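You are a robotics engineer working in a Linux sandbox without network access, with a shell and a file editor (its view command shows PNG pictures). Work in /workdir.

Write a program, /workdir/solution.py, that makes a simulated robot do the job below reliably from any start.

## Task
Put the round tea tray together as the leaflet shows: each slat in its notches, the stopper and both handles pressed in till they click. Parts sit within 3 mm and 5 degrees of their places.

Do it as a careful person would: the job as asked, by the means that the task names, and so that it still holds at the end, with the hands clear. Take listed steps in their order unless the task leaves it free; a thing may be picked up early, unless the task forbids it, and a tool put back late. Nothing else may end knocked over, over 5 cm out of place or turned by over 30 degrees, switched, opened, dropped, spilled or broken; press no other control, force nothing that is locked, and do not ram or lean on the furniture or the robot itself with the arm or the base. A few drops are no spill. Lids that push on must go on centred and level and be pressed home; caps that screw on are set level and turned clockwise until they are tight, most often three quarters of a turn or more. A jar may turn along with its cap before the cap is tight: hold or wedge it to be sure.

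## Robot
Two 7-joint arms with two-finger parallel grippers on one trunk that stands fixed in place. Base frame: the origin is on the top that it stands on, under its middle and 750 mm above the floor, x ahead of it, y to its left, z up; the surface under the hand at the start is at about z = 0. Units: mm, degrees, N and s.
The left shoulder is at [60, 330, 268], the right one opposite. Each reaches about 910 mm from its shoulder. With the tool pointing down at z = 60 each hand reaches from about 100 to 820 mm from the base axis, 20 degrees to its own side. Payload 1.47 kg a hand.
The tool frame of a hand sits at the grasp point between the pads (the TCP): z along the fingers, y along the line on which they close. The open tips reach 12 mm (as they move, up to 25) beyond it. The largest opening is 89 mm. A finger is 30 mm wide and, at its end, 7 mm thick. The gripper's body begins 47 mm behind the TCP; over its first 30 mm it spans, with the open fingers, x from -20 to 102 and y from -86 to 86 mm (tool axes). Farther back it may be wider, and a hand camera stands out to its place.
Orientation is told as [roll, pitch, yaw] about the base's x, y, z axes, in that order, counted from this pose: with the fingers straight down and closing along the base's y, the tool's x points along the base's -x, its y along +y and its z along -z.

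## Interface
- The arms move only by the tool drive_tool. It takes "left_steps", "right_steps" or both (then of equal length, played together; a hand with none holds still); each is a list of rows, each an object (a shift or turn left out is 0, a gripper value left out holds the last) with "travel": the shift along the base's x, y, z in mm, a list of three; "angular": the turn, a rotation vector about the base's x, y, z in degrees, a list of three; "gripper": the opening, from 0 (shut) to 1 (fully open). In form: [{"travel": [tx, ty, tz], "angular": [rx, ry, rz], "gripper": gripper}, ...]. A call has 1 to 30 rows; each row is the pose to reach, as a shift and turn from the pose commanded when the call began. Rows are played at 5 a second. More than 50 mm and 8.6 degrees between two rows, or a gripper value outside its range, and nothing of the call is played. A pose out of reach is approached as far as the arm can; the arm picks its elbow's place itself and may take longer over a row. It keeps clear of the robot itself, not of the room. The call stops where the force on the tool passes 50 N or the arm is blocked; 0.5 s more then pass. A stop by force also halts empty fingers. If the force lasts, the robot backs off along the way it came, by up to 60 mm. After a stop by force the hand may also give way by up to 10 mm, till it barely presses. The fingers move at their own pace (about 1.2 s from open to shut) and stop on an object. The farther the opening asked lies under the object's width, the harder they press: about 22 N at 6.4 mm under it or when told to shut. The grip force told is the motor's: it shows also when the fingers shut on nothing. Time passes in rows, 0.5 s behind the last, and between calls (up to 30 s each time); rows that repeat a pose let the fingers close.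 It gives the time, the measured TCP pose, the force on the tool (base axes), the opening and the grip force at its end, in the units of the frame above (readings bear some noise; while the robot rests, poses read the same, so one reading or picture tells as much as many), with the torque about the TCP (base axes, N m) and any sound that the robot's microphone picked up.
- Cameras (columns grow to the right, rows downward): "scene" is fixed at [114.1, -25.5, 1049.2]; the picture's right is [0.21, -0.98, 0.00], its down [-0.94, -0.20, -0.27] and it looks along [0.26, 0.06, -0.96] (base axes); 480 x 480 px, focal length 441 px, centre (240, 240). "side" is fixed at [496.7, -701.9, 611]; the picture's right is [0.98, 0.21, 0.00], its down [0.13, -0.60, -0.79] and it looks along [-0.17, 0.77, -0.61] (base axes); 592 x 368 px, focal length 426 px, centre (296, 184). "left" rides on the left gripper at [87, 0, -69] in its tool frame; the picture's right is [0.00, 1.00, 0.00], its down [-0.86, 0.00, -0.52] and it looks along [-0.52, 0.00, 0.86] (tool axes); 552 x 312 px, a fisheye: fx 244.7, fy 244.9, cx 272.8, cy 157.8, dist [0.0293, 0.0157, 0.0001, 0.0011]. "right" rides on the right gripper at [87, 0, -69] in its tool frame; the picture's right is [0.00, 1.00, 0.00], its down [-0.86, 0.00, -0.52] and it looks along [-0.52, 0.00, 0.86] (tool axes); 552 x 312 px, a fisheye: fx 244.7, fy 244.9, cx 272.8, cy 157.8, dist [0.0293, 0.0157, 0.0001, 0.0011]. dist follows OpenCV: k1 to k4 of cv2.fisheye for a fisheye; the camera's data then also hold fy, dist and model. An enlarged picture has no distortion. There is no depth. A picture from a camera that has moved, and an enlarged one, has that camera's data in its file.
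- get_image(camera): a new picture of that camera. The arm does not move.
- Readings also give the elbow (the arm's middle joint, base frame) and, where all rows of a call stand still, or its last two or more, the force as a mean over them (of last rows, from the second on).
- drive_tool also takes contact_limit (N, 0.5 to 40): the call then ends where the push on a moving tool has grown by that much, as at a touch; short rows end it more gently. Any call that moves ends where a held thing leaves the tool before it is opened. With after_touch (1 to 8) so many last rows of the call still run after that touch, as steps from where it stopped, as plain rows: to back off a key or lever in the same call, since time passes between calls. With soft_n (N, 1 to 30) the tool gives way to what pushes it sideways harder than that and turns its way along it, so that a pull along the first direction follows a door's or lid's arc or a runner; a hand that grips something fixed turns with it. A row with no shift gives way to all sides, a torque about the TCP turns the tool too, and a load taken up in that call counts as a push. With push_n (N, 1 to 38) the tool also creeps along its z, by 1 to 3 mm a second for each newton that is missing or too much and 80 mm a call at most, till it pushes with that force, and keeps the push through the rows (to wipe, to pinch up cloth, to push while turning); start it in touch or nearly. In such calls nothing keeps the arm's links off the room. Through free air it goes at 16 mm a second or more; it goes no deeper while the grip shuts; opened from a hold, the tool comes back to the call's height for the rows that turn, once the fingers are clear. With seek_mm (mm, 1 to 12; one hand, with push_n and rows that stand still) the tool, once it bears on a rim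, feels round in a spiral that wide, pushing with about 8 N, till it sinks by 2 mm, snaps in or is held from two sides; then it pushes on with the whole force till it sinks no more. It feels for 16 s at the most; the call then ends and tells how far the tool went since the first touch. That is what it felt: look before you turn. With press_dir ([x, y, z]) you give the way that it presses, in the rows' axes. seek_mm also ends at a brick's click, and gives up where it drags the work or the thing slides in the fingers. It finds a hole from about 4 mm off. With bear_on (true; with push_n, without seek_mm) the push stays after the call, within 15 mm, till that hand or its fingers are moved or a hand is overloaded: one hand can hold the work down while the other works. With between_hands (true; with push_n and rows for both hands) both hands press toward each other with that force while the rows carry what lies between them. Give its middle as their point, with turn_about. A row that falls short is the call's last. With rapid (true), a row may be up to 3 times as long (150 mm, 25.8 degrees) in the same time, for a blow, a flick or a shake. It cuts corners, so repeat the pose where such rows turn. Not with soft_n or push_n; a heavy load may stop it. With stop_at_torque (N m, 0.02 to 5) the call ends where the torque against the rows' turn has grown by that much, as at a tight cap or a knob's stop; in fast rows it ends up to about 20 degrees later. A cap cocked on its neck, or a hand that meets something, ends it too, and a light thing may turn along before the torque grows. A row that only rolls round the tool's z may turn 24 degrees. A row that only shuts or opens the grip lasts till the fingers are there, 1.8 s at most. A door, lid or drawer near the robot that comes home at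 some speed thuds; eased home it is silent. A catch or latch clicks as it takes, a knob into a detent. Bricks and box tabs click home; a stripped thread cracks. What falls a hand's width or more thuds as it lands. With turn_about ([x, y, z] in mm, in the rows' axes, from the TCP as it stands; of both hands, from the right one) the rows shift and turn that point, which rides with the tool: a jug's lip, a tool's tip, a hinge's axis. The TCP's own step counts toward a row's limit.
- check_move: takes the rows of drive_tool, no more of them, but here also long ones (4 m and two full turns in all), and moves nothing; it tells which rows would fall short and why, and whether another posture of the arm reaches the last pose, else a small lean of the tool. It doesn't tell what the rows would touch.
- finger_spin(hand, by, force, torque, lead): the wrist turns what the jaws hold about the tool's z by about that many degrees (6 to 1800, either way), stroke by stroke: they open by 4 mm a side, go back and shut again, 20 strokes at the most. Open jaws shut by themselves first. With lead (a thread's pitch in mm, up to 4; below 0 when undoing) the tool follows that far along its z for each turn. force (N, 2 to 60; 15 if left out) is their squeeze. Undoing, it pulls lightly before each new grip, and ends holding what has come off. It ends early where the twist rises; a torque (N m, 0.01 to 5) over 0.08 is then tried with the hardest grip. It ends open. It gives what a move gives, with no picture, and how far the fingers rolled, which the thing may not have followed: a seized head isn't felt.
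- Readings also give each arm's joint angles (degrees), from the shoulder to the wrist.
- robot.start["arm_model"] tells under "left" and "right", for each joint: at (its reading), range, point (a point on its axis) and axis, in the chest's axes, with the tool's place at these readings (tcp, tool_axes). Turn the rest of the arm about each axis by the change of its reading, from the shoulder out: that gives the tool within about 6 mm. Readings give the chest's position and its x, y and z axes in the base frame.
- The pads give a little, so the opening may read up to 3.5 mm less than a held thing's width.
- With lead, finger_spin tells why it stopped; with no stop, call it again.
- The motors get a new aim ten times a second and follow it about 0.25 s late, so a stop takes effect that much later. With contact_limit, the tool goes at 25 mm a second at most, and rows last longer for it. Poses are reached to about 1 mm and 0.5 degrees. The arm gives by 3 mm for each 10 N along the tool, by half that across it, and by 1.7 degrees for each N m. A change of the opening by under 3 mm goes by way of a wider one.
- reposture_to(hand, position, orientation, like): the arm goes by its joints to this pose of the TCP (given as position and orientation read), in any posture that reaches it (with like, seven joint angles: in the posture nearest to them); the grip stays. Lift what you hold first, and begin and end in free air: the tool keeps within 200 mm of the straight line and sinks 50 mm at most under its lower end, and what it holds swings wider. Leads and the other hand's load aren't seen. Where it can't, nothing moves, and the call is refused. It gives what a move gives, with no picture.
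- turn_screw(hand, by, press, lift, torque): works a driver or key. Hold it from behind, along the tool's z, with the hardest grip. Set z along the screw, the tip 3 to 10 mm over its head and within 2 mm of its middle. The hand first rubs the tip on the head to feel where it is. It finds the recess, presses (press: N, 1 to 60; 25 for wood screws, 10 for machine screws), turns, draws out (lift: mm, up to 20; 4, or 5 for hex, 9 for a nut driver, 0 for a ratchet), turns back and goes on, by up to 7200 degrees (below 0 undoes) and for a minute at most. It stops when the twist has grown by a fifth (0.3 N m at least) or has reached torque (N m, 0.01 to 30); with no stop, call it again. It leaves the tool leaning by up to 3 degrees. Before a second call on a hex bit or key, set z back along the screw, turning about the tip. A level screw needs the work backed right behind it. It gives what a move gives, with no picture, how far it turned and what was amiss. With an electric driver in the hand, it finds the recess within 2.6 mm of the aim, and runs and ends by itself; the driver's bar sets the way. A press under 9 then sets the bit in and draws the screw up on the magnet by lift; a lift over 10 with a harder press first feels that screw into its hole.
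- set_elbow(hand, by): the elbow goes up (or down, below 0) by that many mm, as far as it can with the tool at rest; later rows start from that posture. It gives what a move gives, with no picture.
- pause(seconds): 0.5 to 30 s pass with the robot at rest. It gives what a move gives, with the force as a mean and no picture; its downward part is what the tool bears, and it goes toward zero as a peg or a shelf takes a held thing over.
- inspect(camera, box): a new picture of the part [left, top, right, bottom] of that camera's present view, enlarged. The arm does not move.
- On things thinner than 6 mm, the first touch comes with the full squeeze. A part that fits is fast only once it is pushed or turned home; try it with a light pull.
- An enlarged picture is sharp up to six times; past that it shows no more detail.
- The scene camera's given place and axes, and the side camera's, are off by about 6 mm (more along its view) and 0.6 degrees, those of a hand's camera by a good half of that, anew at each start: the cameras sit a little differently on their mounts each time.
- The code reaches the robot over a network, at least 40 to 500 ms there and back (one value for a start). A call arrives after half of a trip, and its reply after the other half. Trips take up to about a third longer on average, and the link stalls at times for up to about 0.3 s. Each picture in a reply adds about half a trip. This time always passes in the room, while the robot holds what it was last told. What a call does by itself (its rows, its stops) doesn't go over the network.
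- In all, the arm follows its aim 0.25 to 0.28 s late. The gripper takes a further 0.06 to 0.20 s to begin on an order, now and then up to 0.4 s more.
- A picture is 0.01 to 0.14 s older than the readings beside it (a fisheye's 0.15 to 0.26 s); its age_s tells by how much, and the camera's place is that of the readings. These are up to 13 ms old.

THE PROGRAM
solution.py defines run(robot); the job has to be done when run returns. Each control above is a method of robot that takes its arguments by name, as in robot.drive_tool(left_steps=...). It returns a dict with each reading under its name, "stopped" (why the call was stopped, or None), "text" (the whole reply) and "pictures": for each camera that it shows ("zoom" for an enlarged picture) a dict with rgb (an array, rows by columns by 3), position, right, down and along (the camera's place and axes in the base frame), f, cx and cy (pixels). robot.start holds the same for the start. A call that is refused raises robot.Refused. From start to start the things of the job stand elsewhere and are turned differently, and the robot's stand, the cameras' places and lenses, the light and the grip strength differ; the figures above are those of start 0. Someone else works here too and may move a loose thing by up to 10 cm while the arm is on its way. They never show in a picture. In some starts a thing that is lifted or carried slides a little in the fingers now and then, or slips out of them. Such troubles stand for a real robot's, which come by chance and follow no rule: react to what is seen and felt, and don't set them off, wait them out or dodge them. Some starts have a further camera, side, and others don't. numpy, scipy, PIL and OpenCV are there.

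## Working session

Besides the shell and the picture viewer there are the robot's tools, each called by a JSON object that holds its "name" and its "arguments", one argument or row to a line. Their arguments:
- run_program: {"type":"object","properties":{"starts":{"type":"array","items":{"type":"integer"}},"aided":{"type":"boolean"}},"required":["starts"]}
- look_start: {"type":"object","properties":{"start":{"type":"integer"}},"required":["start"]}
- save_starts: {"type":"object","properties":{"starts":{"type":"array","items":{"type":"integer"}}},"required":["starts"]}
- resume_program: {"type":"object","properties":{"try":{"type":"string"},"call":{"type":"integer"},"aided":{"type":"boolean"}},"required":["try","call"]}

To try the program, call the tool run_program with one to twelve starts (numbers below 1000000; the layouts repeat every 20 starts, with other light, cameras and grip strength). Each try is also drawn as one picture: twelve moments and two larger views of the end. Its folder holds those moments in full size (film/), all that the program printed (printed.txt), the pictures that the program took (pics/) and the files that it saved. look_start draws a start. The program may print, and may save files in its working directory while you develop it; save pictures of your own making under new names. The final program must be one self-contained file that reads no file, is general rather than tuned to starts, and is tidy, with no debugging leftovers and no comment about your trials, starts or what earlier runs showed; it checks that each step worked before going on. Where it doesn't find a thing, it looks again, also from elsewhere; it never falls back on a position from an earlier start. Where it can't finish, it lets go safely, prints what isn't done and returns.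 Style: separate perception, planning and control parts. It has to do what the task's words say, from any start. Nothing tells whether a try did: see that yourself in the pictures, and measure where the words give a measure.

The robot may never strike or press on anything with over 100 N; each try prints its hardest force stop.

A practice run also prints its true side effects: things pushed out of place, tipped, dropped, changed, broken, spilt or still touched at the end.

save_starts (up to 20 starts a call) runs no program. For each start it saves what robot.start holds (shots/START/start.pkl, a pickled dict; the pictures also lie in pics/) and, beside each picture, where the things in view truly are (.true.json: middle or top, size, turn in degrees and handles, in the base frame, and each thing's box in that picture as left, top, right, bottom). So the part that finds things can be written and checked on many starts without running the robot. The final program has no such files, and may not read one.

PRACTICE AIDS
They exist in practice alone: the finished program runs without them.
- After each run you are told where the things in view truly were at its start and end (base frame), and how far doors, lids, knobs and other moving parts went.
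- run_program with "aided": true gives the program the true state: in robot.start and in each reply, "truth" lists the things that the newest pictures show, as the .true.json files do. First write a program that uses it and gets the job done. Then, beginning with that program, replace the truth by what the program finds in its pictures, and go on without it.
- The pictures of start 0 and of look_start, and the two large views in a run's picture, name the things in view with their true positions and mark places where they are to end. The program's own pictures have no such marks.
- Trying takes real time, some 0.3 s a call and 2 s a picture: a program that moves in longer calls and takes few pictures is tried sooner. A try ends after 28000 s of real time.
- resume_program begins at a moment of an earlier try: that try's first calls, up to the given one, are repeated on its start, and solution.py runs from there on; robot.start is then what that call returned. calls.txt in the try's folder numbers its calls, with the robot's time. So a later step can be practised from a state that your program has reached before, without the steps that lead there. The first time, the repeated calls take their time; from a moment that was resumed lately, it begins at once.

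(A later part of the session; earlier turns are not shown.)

```bash
cd /workdir && wc -l src/*.py && cat b.sh && cat src/00_head.py src/10_geometry.py src/20_shapes.py
```

```text
   18 src/00_head.py
  129 src/10_geometry.py
  206 src/20_shapes.py
  443 src/30_perception.py
  267 src/40_planning.py
  194 src/45_bench.py
  125 src/50_control.py
  356 src/60_job.py
 1738 total
#!/bin/bash
cd /workdir; ./build.sh src/00_head.py src/10_geometry.py src/20_shapes.py src/30_perception.py src/40_planning.py src/45_bench.py src/50_control.py src/60_job.py "$@"
"""Puts the round tea tray together in the leaflet's order.

The hand cameras survey the table, are calibrated on the tub and then measure
each part before it is gripped, in the fingers and after it is fitted. A part
that lies the wrong way up is passed from one hand to the other.

Sections: geometry, shapes, perception, planning, control, the job.
"""
import itertools
from dataclasses import dataclass, field
from functools import lru_cache, partial

import cv2
import numpy as np
from scipy import ndimage
from scipy.optimize import linear_sum_assignment
from scipy.spatial import ConvexHull, cKDTree
from scipy.spatial.transform import Rotation
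# ======================================================================
# Geometry: poses are 4 x 4 matrices, lengths mm, angles degrees
# ======================================================================

X, Y, Z = np.eye(3)
TOOL_DOWN = np.diag([-1.0, 1.0, -1.0])


def unit(v):
    v = np.asarray(v, float)
    return v / np.maximum(np.linalg.norm(v, axis=-1, keepdims=True), 1e-9)


def rot(vector):
    """Rotation matrix of a rotation vector in degrees."""
    return Rotation.from_rotvec(np.asarray(vector, float), degrees=True).as_matrix()


def rotvec(matrix):
    return Rotation.from_matrix(matrix).as_rotvec(degrees=True)


def pose(position=(0, 0, 0), rotation=None):
    T = np.eye(4)
    T[:3, 3] = position
    if rotation is not None:
        T[:3, :3] = rotation
    return T


def spin(vector):
    return pose(rotation=rot(vector))


def inv(T):
    return pose(-T[:3, :3].T @ T[:3, 3], T[:3, :3].T)


def apply(T, points):
    return np.asarray(points, float) @ T[:3, :3].T + T[:3, 3]


def shifted(T, shift):
    return pose(shift) @ T


def nudged(T, step):
    """T moved in its own frame by three shifts and a rotation vector."""
    return T @ pose(step[:3], rot(step[3:]))


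def blend(A, B, share):
    """The pose that share of the straight way from A to B."""
    turn = rotvec(B[:3, :3] @ A[:3, :3].T)
    return pose(A[:3, 3] + share * (B[:3, 3] - A[:3, 3]), rot(share * turn) @ A[:3, :3])


def gap(A, B):
    """Distance and angle between two poses."""
    return np.linalg.norm(A[:3, 3] - B[:3, 3]), np.linalg.norm(rotvec(A[:3, :3].T @ B[:3, :3]))


def angle_between(a, b):
    return np.degrees(np.arccos(np.clip(unit(a) @ unit(b), -1, 1)))


def heading(v):
    return np.degrees(np.arctan2(v[1], v[0]))


def frame_from(x=None, y=None, z=None):
    """Rotation with two given axes; z, or else x, is kept exactly."""
    if z is not None:
        z = unit(z)
        y = unit(np.cross(z, x if x is not None else np.cross(y, z)))
        return np.column_stack([np.cross(y, z), y, z])
    x = unit(x)
    z = unit(np.cross(x, y))
    return np.column_stack([x, np.cross(z, x), z])


def tool_rotation(yaw, pitch=0.0):
    """Fingers down, turned by yaw; a positive pitch points the hand camera more steeply down."""
    return rot(yaw * Z) @ rot(pitch * Y) @ TOOL_DOWN


def ring(radius, z, count, centre=(0, 0)):
    t = np.linspace(0, 2 * np.pi, count, endpoint=False)
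    return np.column_stack([centre[0] + radius * np.cos(t), centre[1] + radius * np.sin(t), np.full(count, float(z))])


class Boxes:
    """Boxes along the axes of one frame, each given as (x0, x1, y0, y1, z0, z1)."""

    def __init__(self, limits, T=None):
        self.limits = np.asarray(limits, float).reshape(-1, 3, 2)
        self.low, self.high = self.limits.min(2), self.limits.max(2)
        self.T = np.eye(4) if T is None else T

    def at(self, T):
        return Boxes(self.limits, T)

    def distance(self, points):
        """Signed distance of each point from the nearest box."""
        p = apply(inv(self.T), points)[:, None]
        out = np.maximum(self.low - p, p - self.high)
        return (np.linalg.norm(np.maximum(out, 0), axis=2) + np.minimum(out.max(2), 0)).min(1)

    def hides(self, points, eye, margin=0.0):
        """Which points a box covers as seen from eye."""
        back = inv(self.T)
        origin = apply(back, eye)
        ray = (apply(back, points) - origin)[:, None] + 1e-9
        a, b = (self.low - margin - origin) / ray, (self.high + margin - origin) / ray
        enter, leave = np.minimum(a, b).max(2), np.maximum(a, b).min(2)
        return ((enter < leave) & (enter < 1) & (enter > 0)).any(1)

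    def corners(self):
        pick = np.array(list(itertools.product((0, 1), repeat=3)), bool)
        return apply(self.T, np.where(pick[None], self.high[:, None], self.low[:, None]))

    def surface(self, step):
        """Points on the boxes' faces."""
        clouds = []
        for low, high in zip(self.low, self.high):
            lines = [np.linspace(a, b, int(np.ceil((b - a) / step)) + 1) for a, b in zip(low, high)]
            p = np.stack(np.meshgrid(*lines, indexing="ij"), -1).reshape(-1, 3)
            clouds.append(p[((p == low) | (p == high)).any(1)])
        return apply(self.T, np.vstack(clouds))
# ======================================================================
# Shapes: the gripper, the tub and the parts, with the ways to hold them
# ======================================================================

FULL_OPENING = 89.0
HALF_FINGER = 15.5
CAMERA_MOUNT = pose((86.7, 0, -69.2), frame_from(x=Y, z=(-0.5177, 0, 0.8556)))


def tip_reach(opening):
    """How far the finger tips stand beyond the TCP."""
    return np.sqrt(55.0 ** 2 - (opening / 2 - 9) ** 2) - 30.2


def gripper_boxes(opening):
    """The gripper in its tool frame; the first four boxes are the fingers."""
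    y, tip, x = opening / 2, tip_reach(opening), HALF_FINGER
    fingers = [(-x, x, s * y, s * (y + 7), tip - 40, tip) for s in (1, -1)]
    fingers += [(-9, 9, s * (y + 7), s * (y + 13.5), tip - 40, tip - 10.5) for s in (1, -1)]
    linkage = [(-x, x, s * max(y - 8, 0), s * (y + 19), tip - 56, tip - 38) for s in (1, -1)]
    linkage += [(-x, x, -52 - 0.38 * opening, 52 + 0.38 * opening, -85, tip - 54)]
    body = [(-22, 30, -52, 52, -80, -46), (-38, 38, -52, 52, -175, -78), (-57, -33, -16, 16, -119, -80),
            (70, 110, -14, 14, -98, -62), (30, 85, -14, 14, -125, -80), (-38, 38, -38, 38, -250, -175)]
    return Boxes(fingers + linkage + body)


@lru_cache(maxsize=64)
def gripper_skin(opening):
    """Points on the gripper, dense on the fingers."""
    limits = gripper_boxes(opening).limits
    return np.vstack([Boxes(limits[:4]).surface(4), Boxes(limits[4:7]).surface(12), Boxes(limits[7:]).surface(22)])


def tint(red=0.0, yellow=0.0, light=0.0):
    """Weights on log R, G, B that measure red over green, green over blue, and brightness."""
    return np.array([red, yellow - red, -yellow], np.float32) + np.float32(light / 3)


LIGHT = tint(light=1)
# A finish is the tint by which it stands out, and the range of its red against its yellow.
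PALE, DARK = (tint(0.3, 0.8, 0.18), (-9, 0.055)), (tint(1, -0.2, 0.06), (0.035, 0.6))
BRASS, RED = (tint(0, 0.7, 0.12), (-9, 0.07)), (tint(0.6, -0.2, 0), (0.45, 9))


def block(x0, x1, y0, y1, z0, z1):
    return np.array(list(itertools.product((x0, x1), (y0, y1), (z0, z1))), float)


def turned(*profile, x=0.0):
    """Corners of an upright round piece with the given (radius, height) rings."""
    return np.vstack([ring(radius, z, 24, (x, 0)) for radius, z in profile])


@dataclass
class Grip:
    T: np.ndarray       # the tool in the part's frame
    width: float
    cost: float
    fits: bool          # the part can be fitted in this grip


def grips(point, approach, closing, width, cost=0.0, fits=False, leans=(0, 15, -15, 30, -30)):
    """Grips whose finger tips reach down to point, both ways round and leaning about the closing line."""
    found = []
    for sign, lean in itertools.product((1, -1), leans):
        upright = frame_from(y=sign * np.asarray(closing), z=approach)
        R = upright @ rot(lean * Y)
        low_corner = -np.sign(lean) * HALF_FINGER * R[:, 0]
        aside = low_corner @ upright[:, 0] * (1 - 0.8 * min(abs(lean) / 30, 1))
        tips = np.asarray(point, float) - low_corner + aside * upright[:, 0]
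        found.append(Grip(pose(tips - tip_reach(width) * R[:, 2], R), width, cost + (lean / 20) ** 2, fits))
    return found


class Shape:
    """A part as convex pieces about its middle: x along it, z up when it is fitted."""

    def __init__(self, name, finish, pieces, symmetries, holds):
        self.name, self.kind, self.pieces, self.symmetries = name, name.split()[-1], pieces, symmetries
        self.tint, self.shade = finish
        self.long = self.kind in ("slat", "bearer")
        self.corners = np.vstack(pieces)
        self.size = np.ptp(self.corners, axis=0)
        self.grips = sorted(holds, key=lambda grip: grip.cost)
        self.skin = np.vstack([self._skin(piece) for piece in pieces])
        self.outline = self.skin[np.unique(np.floor(self.skin / 5), axis=0, return_index=True)[1]]

    @staticmethod
    def _skin(piece):
        lines = [np.linspace(a, b, int((b - a) / 1.2) + 2) for a, b in zip(piece.min(0), piece.max(0))]
        grid = np.stack(np.meshgrid(*lines), -1).reshape(-1, 3)
        faces = ConvexHull(piece).equations
        outside = (grid @ faces[:, :3].T + faces[:, 3]).max(1)
        return grid[(outside < 0.1) & (outside > -1.2)]

    def lying_at(self, position, turn):
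        """The ways in which the part may rest at a place; turn is the heading of a long part."""
        ways = {"slat": [(turn, 0), (turn, 90)],
                "bearer": [(turn, roll) for roll in (0, 90, -90, 180)],
                "handle": [(yaw, roll) for yaw in range(0, 360, 30) for roll in (0, 90) if roll or yaw < 180],
                "stopper": [(0, 0), (0, 180)] + [(yaw, roll) for yaw in range(0, 360, 45) for roll in (40, 100)]}
        return [pose(position, rot(yaw * Z) @ rot(roll * X)) for yaw, roll in ways[self.kind]]

    def error(self, A, B):
        """Distance and angle between two poses of the part, allowing for its symmetry."""
        if self.kind == "stopper":
            return gap(A, B)[0], angle_between(A[:3, 2], B[:3, 2])
        return min((gap(A @ S, B) for S in self.symmetries), key=lambda pair: pair[1])


HALF_TURN = [pose(), spin(180 * Z)]
NOTCH_PITCH = 23.0


def slat(name, finish, length):
    profile = (5.8, -7), (6.5, -6.3), (6.5, 6.3), (5.8, 7)
    pieces = [np.vstack([turned(*profile, x=s * (length / 2 - 6.5)) for s in (1, -1)])]
    holds = []
    for x, s in itertools.product((0, 15, -15, 35, -35, 50, -50), (1, -1)):
        if abs(x) < length / 2 - 5:
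            holds += grips((x, 0, 0), -s * Z, Y, 13, (x / 20) ** 2, fits=True)
            holds += grips((x, -s, 0), -s * Y, Z, 14, abs(abs(x) - 40) / 8)
    return Shape(name, finish, pieces, HALF_TURN + [spin(180 * X), spin(180 * Y)], holds)


def bearer():
    pieces = [block(-79, 79, -4, 4, -12, 6)]
    for middle in NOTCH_PITCH * np.arange(-3.5, 4):
        a, b = np.clip([middle - 4.6, middle + 4.6], -79, 79)
        top = np.where(np.abs([a, b]) < 79, [a + 1.5, b - 1.5], [a, b])
        pieces.append(np.vstack([block(a, b, -4, 4, 5, 10.5), block(*top, -4, 4, 11, 12)]))
    holds = []
    for x in (0, 15, -15, 28, -28):
        holds += grips((x, 0, -2), -Z, Y, 8, (x / 20) ** 2, fits=True)
    for x, s in itertools.product((23, -23, 46, -46, 68, -68), (1, -1)):
        holds += grips((x, -2 * s, 0), -s * Y, Z, 24, abs(abs(x) - 46) / 15, leans=(0, 10, -10))
        holds += grips((x, 0, 2 * s), s * Z, Y, 8, abs(abs(x) - 46) / 15)
    return Shape("bearer", PALE, pieces, HALF_TURN, holds)


def handle():
    def section(s, angle):
        out = np.array([s * np.cos(np.radians(angle)), 0, np.sin(np.radians(angle))])
        return np.array([s * 11, 0, 7.5]) + 10 * out + ring(4, 0, 16)[:, :2] @ np.array([out, Y])

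    pieces = [np.vstack([section(1, 90), section(-1, 90)])]
    for s in (1, -1):
        pieces += [np.vstack([section(s, a), section(s, a + 22.5)]) for a in np.arange(0, 90, 22.5)]
        pieces += [turned((r, z0), (r, z1), x=21 * s) for r, z0, z1 in ((4, -12, 7.5), (5.5, -14.5, -11.5), (3, -21.5, -14))]
    holds = []
    for s in (1, -1):
        holds += grips((8 * s, 0, 0), -Z, Y, 8, fits=True, leans=(0, 15, -15, 30, -30))
        holds += grips((5 * s, 0, 0), -Z, Y, 8, 0.3, fits=True, leans=(0, 15, -15))
        holds += grips((0, -3 * s, 5), -s * Y, X, 50, leans=(0, 10, -10, 20, -20))
        holds += grips((0, -3 * s, 9), -s * Y, X, 50, 1, leans=(0, 10, -10))
        holds += grips((0, -3 * s, -14), -s * Y, X, 53, 2, leans=(0, 10, -10))
    holds += grips((0, 0, -6), -Z, X, 50, 5, fits=True)
    return Shape("handle", BRASS, pieces, HALF_TURN, holds)


def stopper():
    pieces = [turned((5, -11), (5, -4)), turned((9.5, -5), (9.5, -2)), turned((7, -3), (7, 9.5), (5.8, 11))]
    turns = [spin(angle * Z) for angle in range(0, 360, 30)]
    holds = grips((0, 0, -0.5), -Z, Y, 14, fits=True, leans=(0, 15, 30, 45))
    holds += grips((0, 0, 3.5), -Z, Y, 14, 1, fits=True, leans=(0, 20))
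    holds += grips((0, 0, -1), Z, Y, 19, leans=(0, 20))
    holds += grips((0, 0, -6), Z, Y, 10, 1, leans=(0,))
    holds += grips((-5, 0, -15), -X, Y, 19, leans=(0,))
    holds = [Grip(S @ grip.T, grip.width, grip.cost, grip.fits) for grip in holds for S in turns]
    return Shape("stopper", RED, pieces, turns, holds)


STOPPER, BEARER, HANDLE = stopper(), bearer(), handle()
SLATS = [slat("longest dark slat", DARK, 168), slat("long pale slat", PALE, 161),
         slat("short dark slat", DARK, 138), slat("short pale slat", PALE, 84)]

# The tub's frame: x along the bearers, y from ear to ear, z up from the table.
TUB_RADIUS, TUB_HEIGHT, TUB_FLOOR, EAR_TOP = 95.0, 42.0, 8.8, 41.2
BEARER_Y, HOLE_X, HOLE_Y = 26.0, 21.0, 106.1


@dataclass(eq=False)
class Place:
    """Where a part belongs in the tub's frame; it enters its seat depth mm above that."""
    shape: Shape
    T: np.ndarray
    depth: float
    clicks: bool = False


def leaflet():
    """The places in the order in which they are filled."""
    places = [Place(STOPPER, pose((0, 0, TUB_FLOOR + 5)), 6, clicks=True)]
    places += [Place(BEARER, pose((0, s * BEARER_Y, TUB_FLOOR + 12)), 12) for s in (1, -1)]
    for notch in (0, 1, -1, 2, -2, 3, -3):
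        places.append(Place(SLATS[abs(notch)], pose((notch * NOTCH_PITCH, 0, TUB_FLOOR + 25), rot(90 * Z)), 6))
    return places + [Place(HANDLE, pose((0, s * HOLE_Y, EAR_TOP + 14.5)), 7, clicks=True) for s in (1, -1)]


@lru_cache(maxsize=1)
def tub_skin():
    """Points over the tub's floor, rim and ears."""
    x, y = np.mgrid[-96:96:0.7, -116:116:0.7].reshape(2, -1)
    radius = np.hypot(x, y)
    inside = (radius < TUB_RADIUS) | ((np.abs(x) < 32) & (np.abs(y) < 115.2))
    return np.column_stack([x, y, np.where(radius > 88, TUB_HEIGHT, TUB_FLOOR)])[inside]
```

```bash
cd /workdir && cat src/30_perception.py
```

```text
# ======================================================================
# Perception: pictures, tall things, the tub and the parts
# ======================================================================

class View:
    """An enlarged picture of a hand camera, with the grippers that may cover things in it."""

    def __init__(self, picture, T, hand, shields):
        self.mounted, self.hand, self.shields = T, hand, shields
        self.f, self.centre = picture["f"], np.array([picture["cx"], picture["cy"]]) - 0.5
        self.log = np.log(cv2.GaussianBlur(picture["rgb"].astype(np.float32), (0, 0), 0.7) + 6)
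        self.size = np.array(self.log.shape[1::-1])

    @property
    def T(self):
        return nudged(self.mounted, self.hand.camera_error)

    def project(self, points, T=None):
        """Pixels of the points, and the mm that a pixel spans there."""
        seen = apply(inv(self.T if T is None else T), points)
        scale = np.maximum(seen[..., 2], 1) / self.f
        return self.centre + seen[..., :2] / scale[..., None], scale

    def rays(self, pixels):
        return np.concatenate([(pixels - self.centre) / self.f, np.ones_like(pixels[..., :1])], -1) @ self.T[:3, :3].T

    def sample(self, pixels, image=None):
        pixels = pixels.astype(np.float32)
        return cv2.remap(self.log if image is None else image, pixels[..., 0], pixels[..., 1], cv2.INTER_LINEAR,
                         borderMode=cv2.BORDER_REPLICATE)

    def open_mask(self):
        """The pixels that no gripper covers."""
        mask = np.ones(self.size[::-1], np.uint8)
        for shield in self.shields:
            for corners in shield.corners():
                cut = np.linspace(corners[:, None], corners[None], 9).reshape(-1, 3)
                pixels, scale = self.project(cut)
                pixels = pixels[scale * self.f > 20]
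                if len(pixels) > 2:
                    cv2.fillConvexPoly(mask, cv2.convexHull(pixels.astype(np.int32)), 0)
        mask[[0, -1]] = mask[:, [0, -1]] = 0
        return cv2.erode(mask, np.ones((15, 15), np.uint8))

    def shows(self, points, pixels):
        shown = ((pixels > 4) & (pixels < self.size - 5)).all(1)
        for shield in self.shields:
            shown &= ~shield.hides(points, self.T[:3, 3], 0.3)
        return shown


class Plan:
    """A level grid over the table, on which pictures are laid."""

    def __init__(self, views, height, cell=2.0):
        feet = np.array([view.T[:2, 3] for view in views])
        self.corner, self.cell = np.maximum(feet.min(0) - 380, (60, -700)), cell
        counts = (np.minimum(feet.max(0) + 300, (720, 700)) - self.corner) / cell
        self.points = self.place(np.moveaxis(np.indices(counts.astype(int)), 0, -1), height)
        self.layers = []
        for view in views:
            pixels = view.project(self.points)[0]
            self.layers.append((view.sample(pixels), view.sample(pixels, view.open_mask()) > 0))

    def place(self, cells, height):
        cells = np.asarray(cells, float)
        return np.concatenate([self.corner + self.cell * cells, np.full_like(cells[..., :1], height)], -1)

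    def cells(self, points):
        return (points[..., :2] - self.corner) / self.cell

    def fuse(self, measure):
        """Mean of a measure over the pictures, where the better lit ones count more."""
        total, weight = 0.0, 1e-6
        for log, seen in self.layers:
            if seen.any():
                light = log @ LIGHT
                share = seen * np.exp(2 * cv2.blur(light - np.median(light[seen]), (9, 9)))
                total, weight = total + share * measure(log, seen), weight + share
        return (total / weight).astype(np.float32)


def tall_points(views, floor=48.0):
    """Points on things taller than the parts, by a plane sweep through nearby pictures."""
    def texture(view):
        small = cv2.resize(view.log, None, fx=0.5, fy=0.5, interpolation=cv2.INTER_AREA)
        detail = small - cv2.GaussianBlur(small, (0, 0), 2.5)
        return np.dstack([detail @ LIGHT, view.open_mask()[::2, ::2]])

    main, eye = views[0], views[0].T[:3, 3]
    (own, seen), others = np.moveaxis(texture(main), 2, 0), [(view, texture(view)) for view in views[1:]]
    rays = main.rays(2 * np.moveaxis(np.indices(own.shape)[::-1], 0, -1) + 0.5)
    heights = eye[2] - 1 / np.linspace(1 / (eye[2] + 150), 1 / (eye[2] - 310), 90)
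    frame = np.array([(0, 0), (0, 99), (99, 99), (99, 0)])
    energy, costs = cv2.blur(own * own, (7, 7)), []
    for height in heights:
        corners = rays[frame[:, 1], frame[:, 0]]
        corners = eye + corners * (height - eye[2]) / corners[:, 2:]
        worst = 0
        for view, image in others:
            warp = cv2.getPerspectiveTransform(np.float32(view.project(corners)[0] - 0.5) / 2, np.float32(frame))
            theirs, covered = np.moveaxis(cv2.warpPerspective(image, warp, own.shape[::-1]), 2, 0)
            cost = cv2.blur((own - theirs) ** 2, (7, 7)) / (energy + cv2.blur(theirs * theirs, (7, 7)) + 1e-4)
            worst = np.maximum(worst, np.where(covered > 0.99, cost, -1 if height < floor and height > -10 else 1))
        costs.append(worst)
    costs = np.array(costs, np.float32)
    best, least = costs.argmin(0), costs.min(0)
    rival = np.where(np.abs(np.arange(len(heights))[:, None, None] - best) > 3, costs, 1).min(0)
    low = costs[heights < floor - 12].min(0)
    sure = (seen > 0) & (energy > 3e-4) & (least < 0.2) & (least < 0.7 * rival) & (least < 0.5 * low)
    sure &= (heights[best] > floor) & (best < len(heights) - 1)
    points = eye + rays[sure] * ((heights[best[sure]] - eye[2]) / rays[sure][:, 2])[:, None]
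    return points[cKDTree(points).query_ball_point(points, 12, return_length=True) >= 25] if sure.any() else points


def solid_points(points, least=120):
    """The points without the small specks among them."""
    if not len(points):
        return points
    cells = ((points[:, :2] - points[:, :2].min(0)) // 8).astype(int)
    filled = np.zeros(cells.max(0) + 1, bool)
    filled[tuple(cells.T)] = True
    labels = ndimage.label(filled, np.ones((3, 3)))[0][tuple(cells.T)]
    return points[np.bincount(labels)[labels] >= least]


@dataclass(eq=False)
class Fit:
    T: np.ndarray
    support: float      # share of the model's edges that the pictures bear out
    length: float       # mm of edge seen in a picture, on average
    shape: Shape = None
    mount: np.ndarray = None
    measured: bool = False      # from close by

    @property
    def cloud(self):
        return apply(self.T, self.shape.skin)


OUTLINE_MOVES = np.float32(list(itertools.product(*[np.linspace(-0.85, 0.85, 13)] * 2, *[np.linspace(-0.4, 0.4, 5)] * 2)))


def common_move(steps, pixels, normals):
    """Index along each normal under the shift, swell and turn of the whole outline that meets most edges."""
    count = steps.shape[1] // 2
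    spokes = pixels - pixels.mean(0)
    spokes /= np.linalg.norm(spokes, axis=1).max()
    effects = np.column_stack([normals, (spokes * normals).sum(1), (spokes[:, ::-1] * (1, -1) * normals).sum(1)])
    some = slice(None, None, len(steps) // 110 + 1)
    table = np.pad(np.minimum(steps[some], 0.2), ((0, 0), (2 * count,) * 2)).astype(np.float32)
    index = np.float32(count * effects[some]) @ OUTLINE_MOVES.T
    index += np.float32(3 * count + 0.5 + table.shape[1] * np.arange(len(table)))[:, None]
    gain = table.take(index.astype(np.int32)).mean(0) * (1 - 0.08 * (OUTLINE_MOVES ** 2).sum(1))
    return count * (1 + effects @ OUTLINE_MOVES[gain.argmax()])


def find_steps(view, pixels, normals, weights, reach, together):
    """Offset in pixels and strength of the best edge along each normal.

    With LIGHT any step in brightness counts, else a fall of the tint outward."""
    stride = max(reach / 10, 0.7)
    count, width = int(np.ceil(reach / stride)), 2 if weights is LIGHT else 3
    offsets = stride * np.arange(-count - width - 1, count + width + 2)
    lines = pixels[:, None] + offsets[:, None] * normals[:, None]
    aside = 1.5 * normals[:, None, ::-1] * (1, -1)
    profile = sum(view.sample(lines + k * aside) for k in (-1, 0, 1)) @ weights / 3
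    if weights is not LIGHT:
        behind = np.median(profile[:, -count // 2 - width:], axis=1, keepdims=True)
        profile = 0.3 * np.tanh(np.maximum(profile - behind, -0.05) / 0.3)
    steps = ndimage.correlate1d(profile, np.r_[np.ones(width), 0, -np.ones(width)] / width)[:, width:-width]
    steps = np.abs(steps) if weights is LIGHT else steps
    inner, index = steps[:, 1:-1], np.arange(2 * count + 1)
    if together:
        near = np.exp(-((index - common_move(inner, pixels, normals)[:, None]) / 2) ** 2)
    else:
        near = 1 - 0.4 * (index / count - 1) ** 2
    peaks = (inner >= steps[:, :-2]) & (inner >= steps[:, 2:])
    best, rows = (inner * peaks * near).argmax(1), np.arange(len(steps))
    before, peak, after = (steps[rows, best + k] for k in range(3))
    between = np.clip((before - after) / np.minimum(2 * (before - 2 * peak + after), -1e-6), -0.5, 0.5)
    return stride * (best - count + between), np.maximum(peak, 0) * peaks[rows, best]


def fit_edges(edges, T, views, weights, reaches, freedom, axes=None, calibrate=False):
    """Moves a model from pose T until its edges lie on those in the pictures.

    edges(T, view, camera) gives the edge points, their pixels, outward normals and spacing.
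    reaches are the search distances of the rounds, and freedom is how far the model may shift
    and turn along axes. With calibrate, the error of the camera's mount is fitted as well."""
    axes = np.eye(3) if axes is None else axes
    mount = (4, 4, 4, 0.5, 0.5, 0.5)
    spread = np.r_[freedom, 0.3, np.full(3 * len(views), 0.3), mount if calibrate else []]
    state, fit = np.zeros(len(spread)), Fit(T, 0.0, 0.0)
    contrast = 0.08 if weights is LIGHT else 0.12
    for reach in reaches:
        blocks = []
        for index, view in enumerate(views):
            jitter = slice(7 + 3 * index, 10 + 3 * index)
            camera = shifted(nudged(view.T, state[-6:]) if calibrate else view.T, state[jitter])
            points, pixels, normals, spacing = edges(T, view, camera)
            if len(points) < 8:
                continue
            scale = view.project(points, camera)[1]
            offsets, strength = find_steps(view, pixels, normals, weights, max(reach / scale.mean(), 2.5), reach > 6)
            slope = -((pixels - view.centre) * normals).sum(1) / view.f
            across = np.column_stack([normals, slope]) @ camera[:3, :3].T
            J = np.zeros((len(points), len(state)))
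            J[:, :6] = np.hstack([across @ axes, np.radians(np.cross(points - T[:3, 3], across)) @ axes])
            J[:, 6], J[:, jitter] = scale * (weights is not LIGHT), -across
            if calibrate:
                lever = np.radians(np.cross(points - camera[:3, 3], across))
                J[:, -6:] = -np.hstack([across @ camera[:3, :3], lever @ camera[:3, :3]])
            blocks.append((J, offsets * scale - J[:, 6] * state[6], np.minimum(strength / contrast, 1),
                           np.maximum(0.8 * scale, 0.3), np.broadcast_to(spacing, len(points))))
        if not blocks:
            return Fit(T, 0.0, 0.0)
        J, miss, trust, blur, spacing = map(np.concatenate, zip(*blocks))
        step = np.zeros(len(state))
        for loose in (0.8, 0.4, 0.2, 0.12):
            width = np.maximum(loose * reach, blur)
            weight = trust ** 2 * spacing / spacing.mean() / (1 + ((miss - J @ step) / width) ** 2) ** 2 / (3 * blur ** 2)
            step = np.linalg.solve((J.T * weight) @ J + np.diag(spread ** -2), J.T @ (weight * miss) - state / spread ** 2)
        state += step
        T = pose(T[:3, 3] + axes @ step[:3], rot(axes @ step[3:6]) @ T[:3, :3])
        borne = trust * np.exp(-0.5 * ((miss - J @ step) / blur) ** 2)
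        fit = Fit(T, np.average(borne, weights=spacing), spacing.sum() / len(views), mount=state[-6:])
    return fit


@lru_cache(maxsize=1)
def tub_lines():
    """The tub's sharp edges as points with their directions."""
    lines = [(ring(radius, z, count, centre), np.cross(Z, ring(1, 0, count))) for radius, z, count, centre in
             [(88.05, 41.6, 70, (0, 0)), (86.4, TUB_FLOOR, 70, (0, 0)), (5.0, TUB_FLOOR, 16, (0, 0))]
             + [(3.4, EAR_TOP, 14, (a * HOLE_X, b * HOLE_Y)) for a in (1, -1) for b in (1, -1)]]
    for s in (1, -1):
        for a, b, count in (((-30, 115.1), (30, 115.1), 24), ((31.9, 96), (31.9, 113), 12), ((-31.9, 96), (-31.9, 113), 12)):
            a, b = np.r_[s * np.array(a), EAR_TOP], np.r_[s * np.array(b), EAR_TOP]
            lines.append((np.linspace(a, b, count), np.tile(unit(b - a), (count, 1))))
    return tuple(map(np.vstack, zip(*lines)))


def tub_edges(T, view, camera, covers=()):
    points, along = tub_lines()
    eye = apply(inv(T), camera[:3, 3])
    at_rim = points + (eye - points) * ((TUB_HEIGHT - points[:, 2]) / (eye[2] - points[:, 2]))[:, None]
    sunk, rim = points[:, 2] < EAR_TOP, points[:, 2] > EAR_TOP
    shown = ~(sunk & (np.hypot(at_rim[:, 0], at_rim[:, 1]) > 85.5))
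    shown &= ~(rim & (((eye - points) * unit(points * (1, 1, 0))).sum(1) > -17))
    points, along = apply(T, points), along @ T[:3, :3].T
    pixels = view.project(points, camera)[0]
    shown &= view.shows(points, pixels)
    for cover in covers:
        shown &= ~cover.hides(points, camera[:3, 3], 1.5)
    normals = unit(view.project(points + 0.1 * along, camera)[0] - pixels)[:, ::-1] * (1, -1)
    return points[shown], pixels[shown], normals[shown], 3.0


def measure_tub(T, views, covers=(), rough=False, calibrate=False):
    reaches = ((14, 10, 7, 4, 3) if rough else ()) + (2.5, 2, 1.5, 1, 1)
    return fit_edges(partial(tub_edges, covers=covers), T, views, LIGHT, reaches, (20, 20, 0.2, 0.03, 0.03, 10),
                     calibrate=calibrate)


def spot_tub(views):
    """The tub's rough pose, from its green colour, or None."""
    def green(log, seen):
        lit = seen & (log @ LIGHT > np.median((log @ LIGHT)[seen]) - 0.3)
        red, yellow = (v - np.median(v[lit]) for v in (log @ tint(red=1), log @ tint(yellow=1)))
        return (red < -0.06) & (yellow > -0.13)

    plan = Plan(views, TUB_HEIGHT - 4)
    mask = plan.fuse(green)
    x, y = np.indices((121, 121)) * plan.cell - 60 * plan.cell
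    radius = np.hypot(x, y)
    disc, around = radius < TUB_RADIUS, (radius > TUB_RADIUS) & (radius < 118)
    match = cv2.filter2D(mask, -1, np.float32(disc / disc.sum() - around / around.sum()), borderType=cv2.BORDER_CONSTANT)
    if match.max() < 0.3:
        return None
    centre = plan.place(np.unravel_index(match.argmax(), match.shape), 0)
    ear = np.array([(x, s * y, 0) for x in range(-30, 31, 4) for y in (100, 104, 108, 112) for s in (1, -1)])
    options = [pose(centre, rot(angle * Z)) for angle in range(-90, 90)]
    return max(options, key=lambda T: ndimage.map_coordinates(mask, plan.cells(apply(T, ear)).T, order=1).sum())


def silhouette(T, view, camera, shape, covers=()):
    """Points along the outline of a part, as a camera sees it."""
    corners = apply(T, shape.corners)
    flat, scale = view.project(corners, camera)
    flat = np.clip(flat, -3000, 3000).astype(np.float32)
    firsts = np.cumsum([0] + [len(piece) for piece in shape.pieces])
    hulls = [a + cv2.convexHull(flat[a:b], returnPoints=False)[:, 0] for a, b in zip(firsts, firsts[1:])]
    a, b = np.concatenate(hulls), np.concatenate([np.roll(hull, -1) for hull in hulls])
    lengths = np.linalg.norm(flat[b] - flat[a], axis=1) * (scale[a] + scale[b]) / 2
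    ends = np.cumsum(lengths)
    spacing = max(2 * scale.mean(), shape.size.max() / 120, 0.6)
    along = np.arange(spacing / 2, ends[-1], spacing)
    edge = np.searchsorted(ends, along)
    a, b = a[edge], b[edge]
    points = corners[b] + ((ends[edge] - along) / lengths[edge])[:, None] * (corners[a] - corners[b])
    pixels = view.project(points, camera)[0]
    normals = unit(flat[b] - flat[a])[:, ::-1] * (1, -1)
    shown = view.shows(points, pixels)
    if len(hulls) > 1:
        body = np.zeros(view.size[::-1], np.uint8)
        for hull in hulls:
            cv2.fillConvexPoly(body, np.rint(flat[hull] * 8).astype(np.int32), 255, shift=3)
        shown &= view.sample((pixels + 2.2 * normals)[None], body)[0] < 100
    for cover in covers:
        shown[shown] = ~cover.hides(points[shown], camera[:3, 3], 0.3)
    at_end = np.abs((points[shown] - T[:3, 3]) @ T[:3, 0]) > max(shape.size[0] / 2 - 9, 30)
    return points[shown], pixels[shown], normals[shown], spacing * (1 + 4 * at_end)


def fit_part(shape, T, views, reaches, rise=20.0, freedom=None, axes=None, covers=()):
    """Fits a part's outline. Unless a freedom is given, it may slide over the table, move up or down
    by about rise, and turn as far as its form lets that be seen."""
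    if freedom is None:
        freedom = (20, 20, rise, *{"slat": (1.5, 10, 15), "bearer": (8, 8, 10)}.get(shape.kind, (20, 20, 20)))
        axes = rot(heading(T[:, 0]) * Z)
    fit = fit_edges(partial(silhouette, shape=shape, covers=covers), T, views, shape.tint, reaches, freedom, axes)
    fit.shape = shape
    return fit


def colour_agrees(fit, views):
    """Whether a fitted part has the colour of its kind: red, dark wood, or yellowish."""
    points, shades = apply(fit.T, fit.shape.outline), []
    for view in views:
        pixels = view.project(points)[0]
        pixels = pixels[view.shows(points, pixels)]
        if len(pixels) > 5:
            colour = np.median(view.sample(pixels[None])[0], 0) - np.median(view.log[::8, ::8], (0, 1)) / 2
            shades += [colour @ tint(1, -0.6)] * len(pixels)
    low, high = fit.shape.shade
    return bool(shades) and low < np.median(shades) < high


def best_views(views, point, count):
    """The pictures that show a point best, from different sides."""
    chosen = []
    around = point + np.vstack([ring(50, 0, 6), ring(12, 0, 6)])
    shown = {view: view.shows(around, view.project(around)[0]).mean() for view in views}
    for view in sorted(views, key=lambda view: np.linalg.norm(view.T[:3, 3] - point) / (shown[view] + 1e-3)):
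        if shown[view] > 0.4 and all(np.linalg.norm(view.T[:3, 3] - other.T[:3, 3]) > 45 for other in chosen):
            chosen.append(view)
    return chosen[:count]


def best_fit(shape, guesses, views, reaches, keep=3, **options):
    """The best fit from several guesses, of which the poor ones are dropped early."""
    early = sorted((fit_part(shape, T, views, reaches[:2], **options) for T in guesses), key=lambda fit: -fit.support)
    return max((fit_part(shape, fit.T, views, reaches[2:], **options) for fit in early[:keep]), key=lambda fit: fit.support)


def measure_part(rough, views, covers):
    """A loose part's pose from close pictures, trying each way in which it may lie, or None."""
    shapes = [BEARER, SLATS[1]] if rough.shape in (BEARER, SLATS[1]) else [rough.shape]
    fits = []
    for shape in shapes:
        guesses = [rough.T] + shape.lying_at(rough.T[:3, 3], heading(rough.T[:, 0]))
        fits.append(best_fit(shape, guesses, views, (9, 5, 3, 2, 2, 2), keep=5, rise=8, covers=covers))
    fit = max(fits, key=lambda fit: fit.support)
    fit.measured = True
    return fit if fit.support > 0.45 and colour_agrees(fit, views) else None


def measure_held(shape, guess, tool, width, views):
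    """The pose of a part between the pads of a tool, which leave it free mainly in their own plane."""
    rock = 6 if width > 40 else 1.2
    return fit_part(shape, guess, views, (7, 5, 3, 2, 1.5, 1, 1), freedom=(6, 0.4, 4, rock, 8, rock), axes=tool[:3, :3])


def likely_poses(shape, plan, mark):
    """Yields guesses at a part's pose for each peak of the match between its top view and a map of its tint."""
    size = int(shape.size.max() / 2 / plan.cell) + 7
    poses = [spin(turn * Z) for turn in range(0, 180, 4)] if shape.long else shape.lying_at((0, 0, 0), 0)
    around = np.moveaxis(np.indices((2 * size + 1,) * 2), 0, -1) * plan.cell - size * plan.cell
    matches = []
    for T in poses:
        body = np.ones(around.shape[:2], np.uint8)
        body[tuple(np.rint(apply(T, shape.skin[::3])[:, :2] / plan.cell).astype(int).T + size)] = 0
        off = cv2.distanceTransform(body, cv2.DIST_L2, 3) * plan.cell
        body, halo = off < 1, (off > 5) & (off < 11)
        kernel = np.float32(body / body.sum() - 0.6 * halo / halo.sum())
        matches.append(cv2.filter2D(mark, -1, kernel, borderType=cv2.BORDER_CONSTANT))
    matches = np.array(matches)
    match = matches.max(0)
    while match.max() > 0.1:
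        peak = np.unravel_index(match.argmax(), match.shape)
        position, order = plan.place(peak, 16), np.argsort(-matches[:, peak[0], peak[1]])
        best = shifted(poses[order[0]], position)
        yield shape.lying_at(position, heading(best[:, 0])) if shape.long else [shifted(poses[k], position) for k in order[:5]]
        local = np.abs(apply(inv(best), plan.points)[..., :2])
        match[(local < (shape.size[0] / 2, 12)).all(2) if shape.long else np.linalg.norm(plan.points - position, axis=2) < 20] = 0


def overlap(fit, other):
    """Share of one part that lies where the other does, seen from above."""
    distances = cKDTree(apply(other.T, other.shape.outline)[:, :2]).query(apply(fit.T, fit.shape.outline)[:, :2])[0]
    return np.mean(distances < 4)


def share_out(fits, wanted):
    """Picks among rival fits, at most one to a place, those that best make up the wanted shapes."""
    places = []
    for fit in sorted(fits, key=lambda fit: -fit.support):
        place = next((place for place in places if max(overlap(fit, place[0]), overlap(place[0], fit)) > 0.4), None)
        place.append(fit) if place else places.append([fit])
    table = [[next((fit for fit in place if fit.shape is shape), None) for shape in wanted] for place in places]
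    worth = np.reshape([fit.support if fit else 0 for row in table for fit in row], (len(places), len(wanted)))
    return [table[row][column] for row, column in zip(*linear_sum_assignment(-worth)) if table[row][column]]


def spot_parts(views, wanted, sought):
    """Rough fits of the wanted parts; sought tells for points whether a part may lie there."""
    plan = Plan(views, 17, cell=2.5)
    disc = cv2.getStructuringElement(cv2.MORPH_ELLIPSE, (17, 17))

    def narrow(shape, log, seen):
        value = cv2.GaussianBlur(log @ shape.tint, (0, 0), 0.6)
        ground = cv2.dilate(cv2.erode(np.where(seen, value, 9), disc), disc)
        return np.tanh(np.maximum(value - ground - 0.04, 0) / (0.6 if shape is STOPPER else 0.2))

    free, found = sought(plan.points), []
    for group in ([BEARER, *SLATS[:3]], [SLATS[3]], [STOPPER], [HANDLE]):
        fits = []
        for shape in filter(wanted.count, group):
            mark = plan.fuse(partial(narrow, shape)) * free
            for count, guesses in enumerate(itertools.islice(likely_poses(shape, plan, mark), 14)):
                near, sure = best_views(views, guesses[0][:3, 3], 3), [fit for fit in fits if fit.support > 0.6]
                if count > 1 and len(group) == 1 and len(share_out(sure, [shape] * 2)) >= wanted.count(shape):
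                    break
                if colour_agrees(Fit(guesses[0], 0, 0, shape), near) or not shape.long:
                    fit = best_fit(shape, guesses, near, (12, 7, 4, 3, 2.5), keep=2, rise=2.5)
                    if fit.support > 0.4 and -4 < fit.T[2, 3] < 45 and colour_agrees(fit, near):
                        fits.append(fit)
        for fit in share_out([fit for fit in fits if all(overlap(fit, other) < 0.4 for other in found)],
                             [shape for shape in wanted if shape in group]):
            found.append(fit)
            free &= cKDTree(fit.cloud[:, :2]).query(plan.points[..., :2], distance_upper_bound=9)[0] > 9
    return found
```

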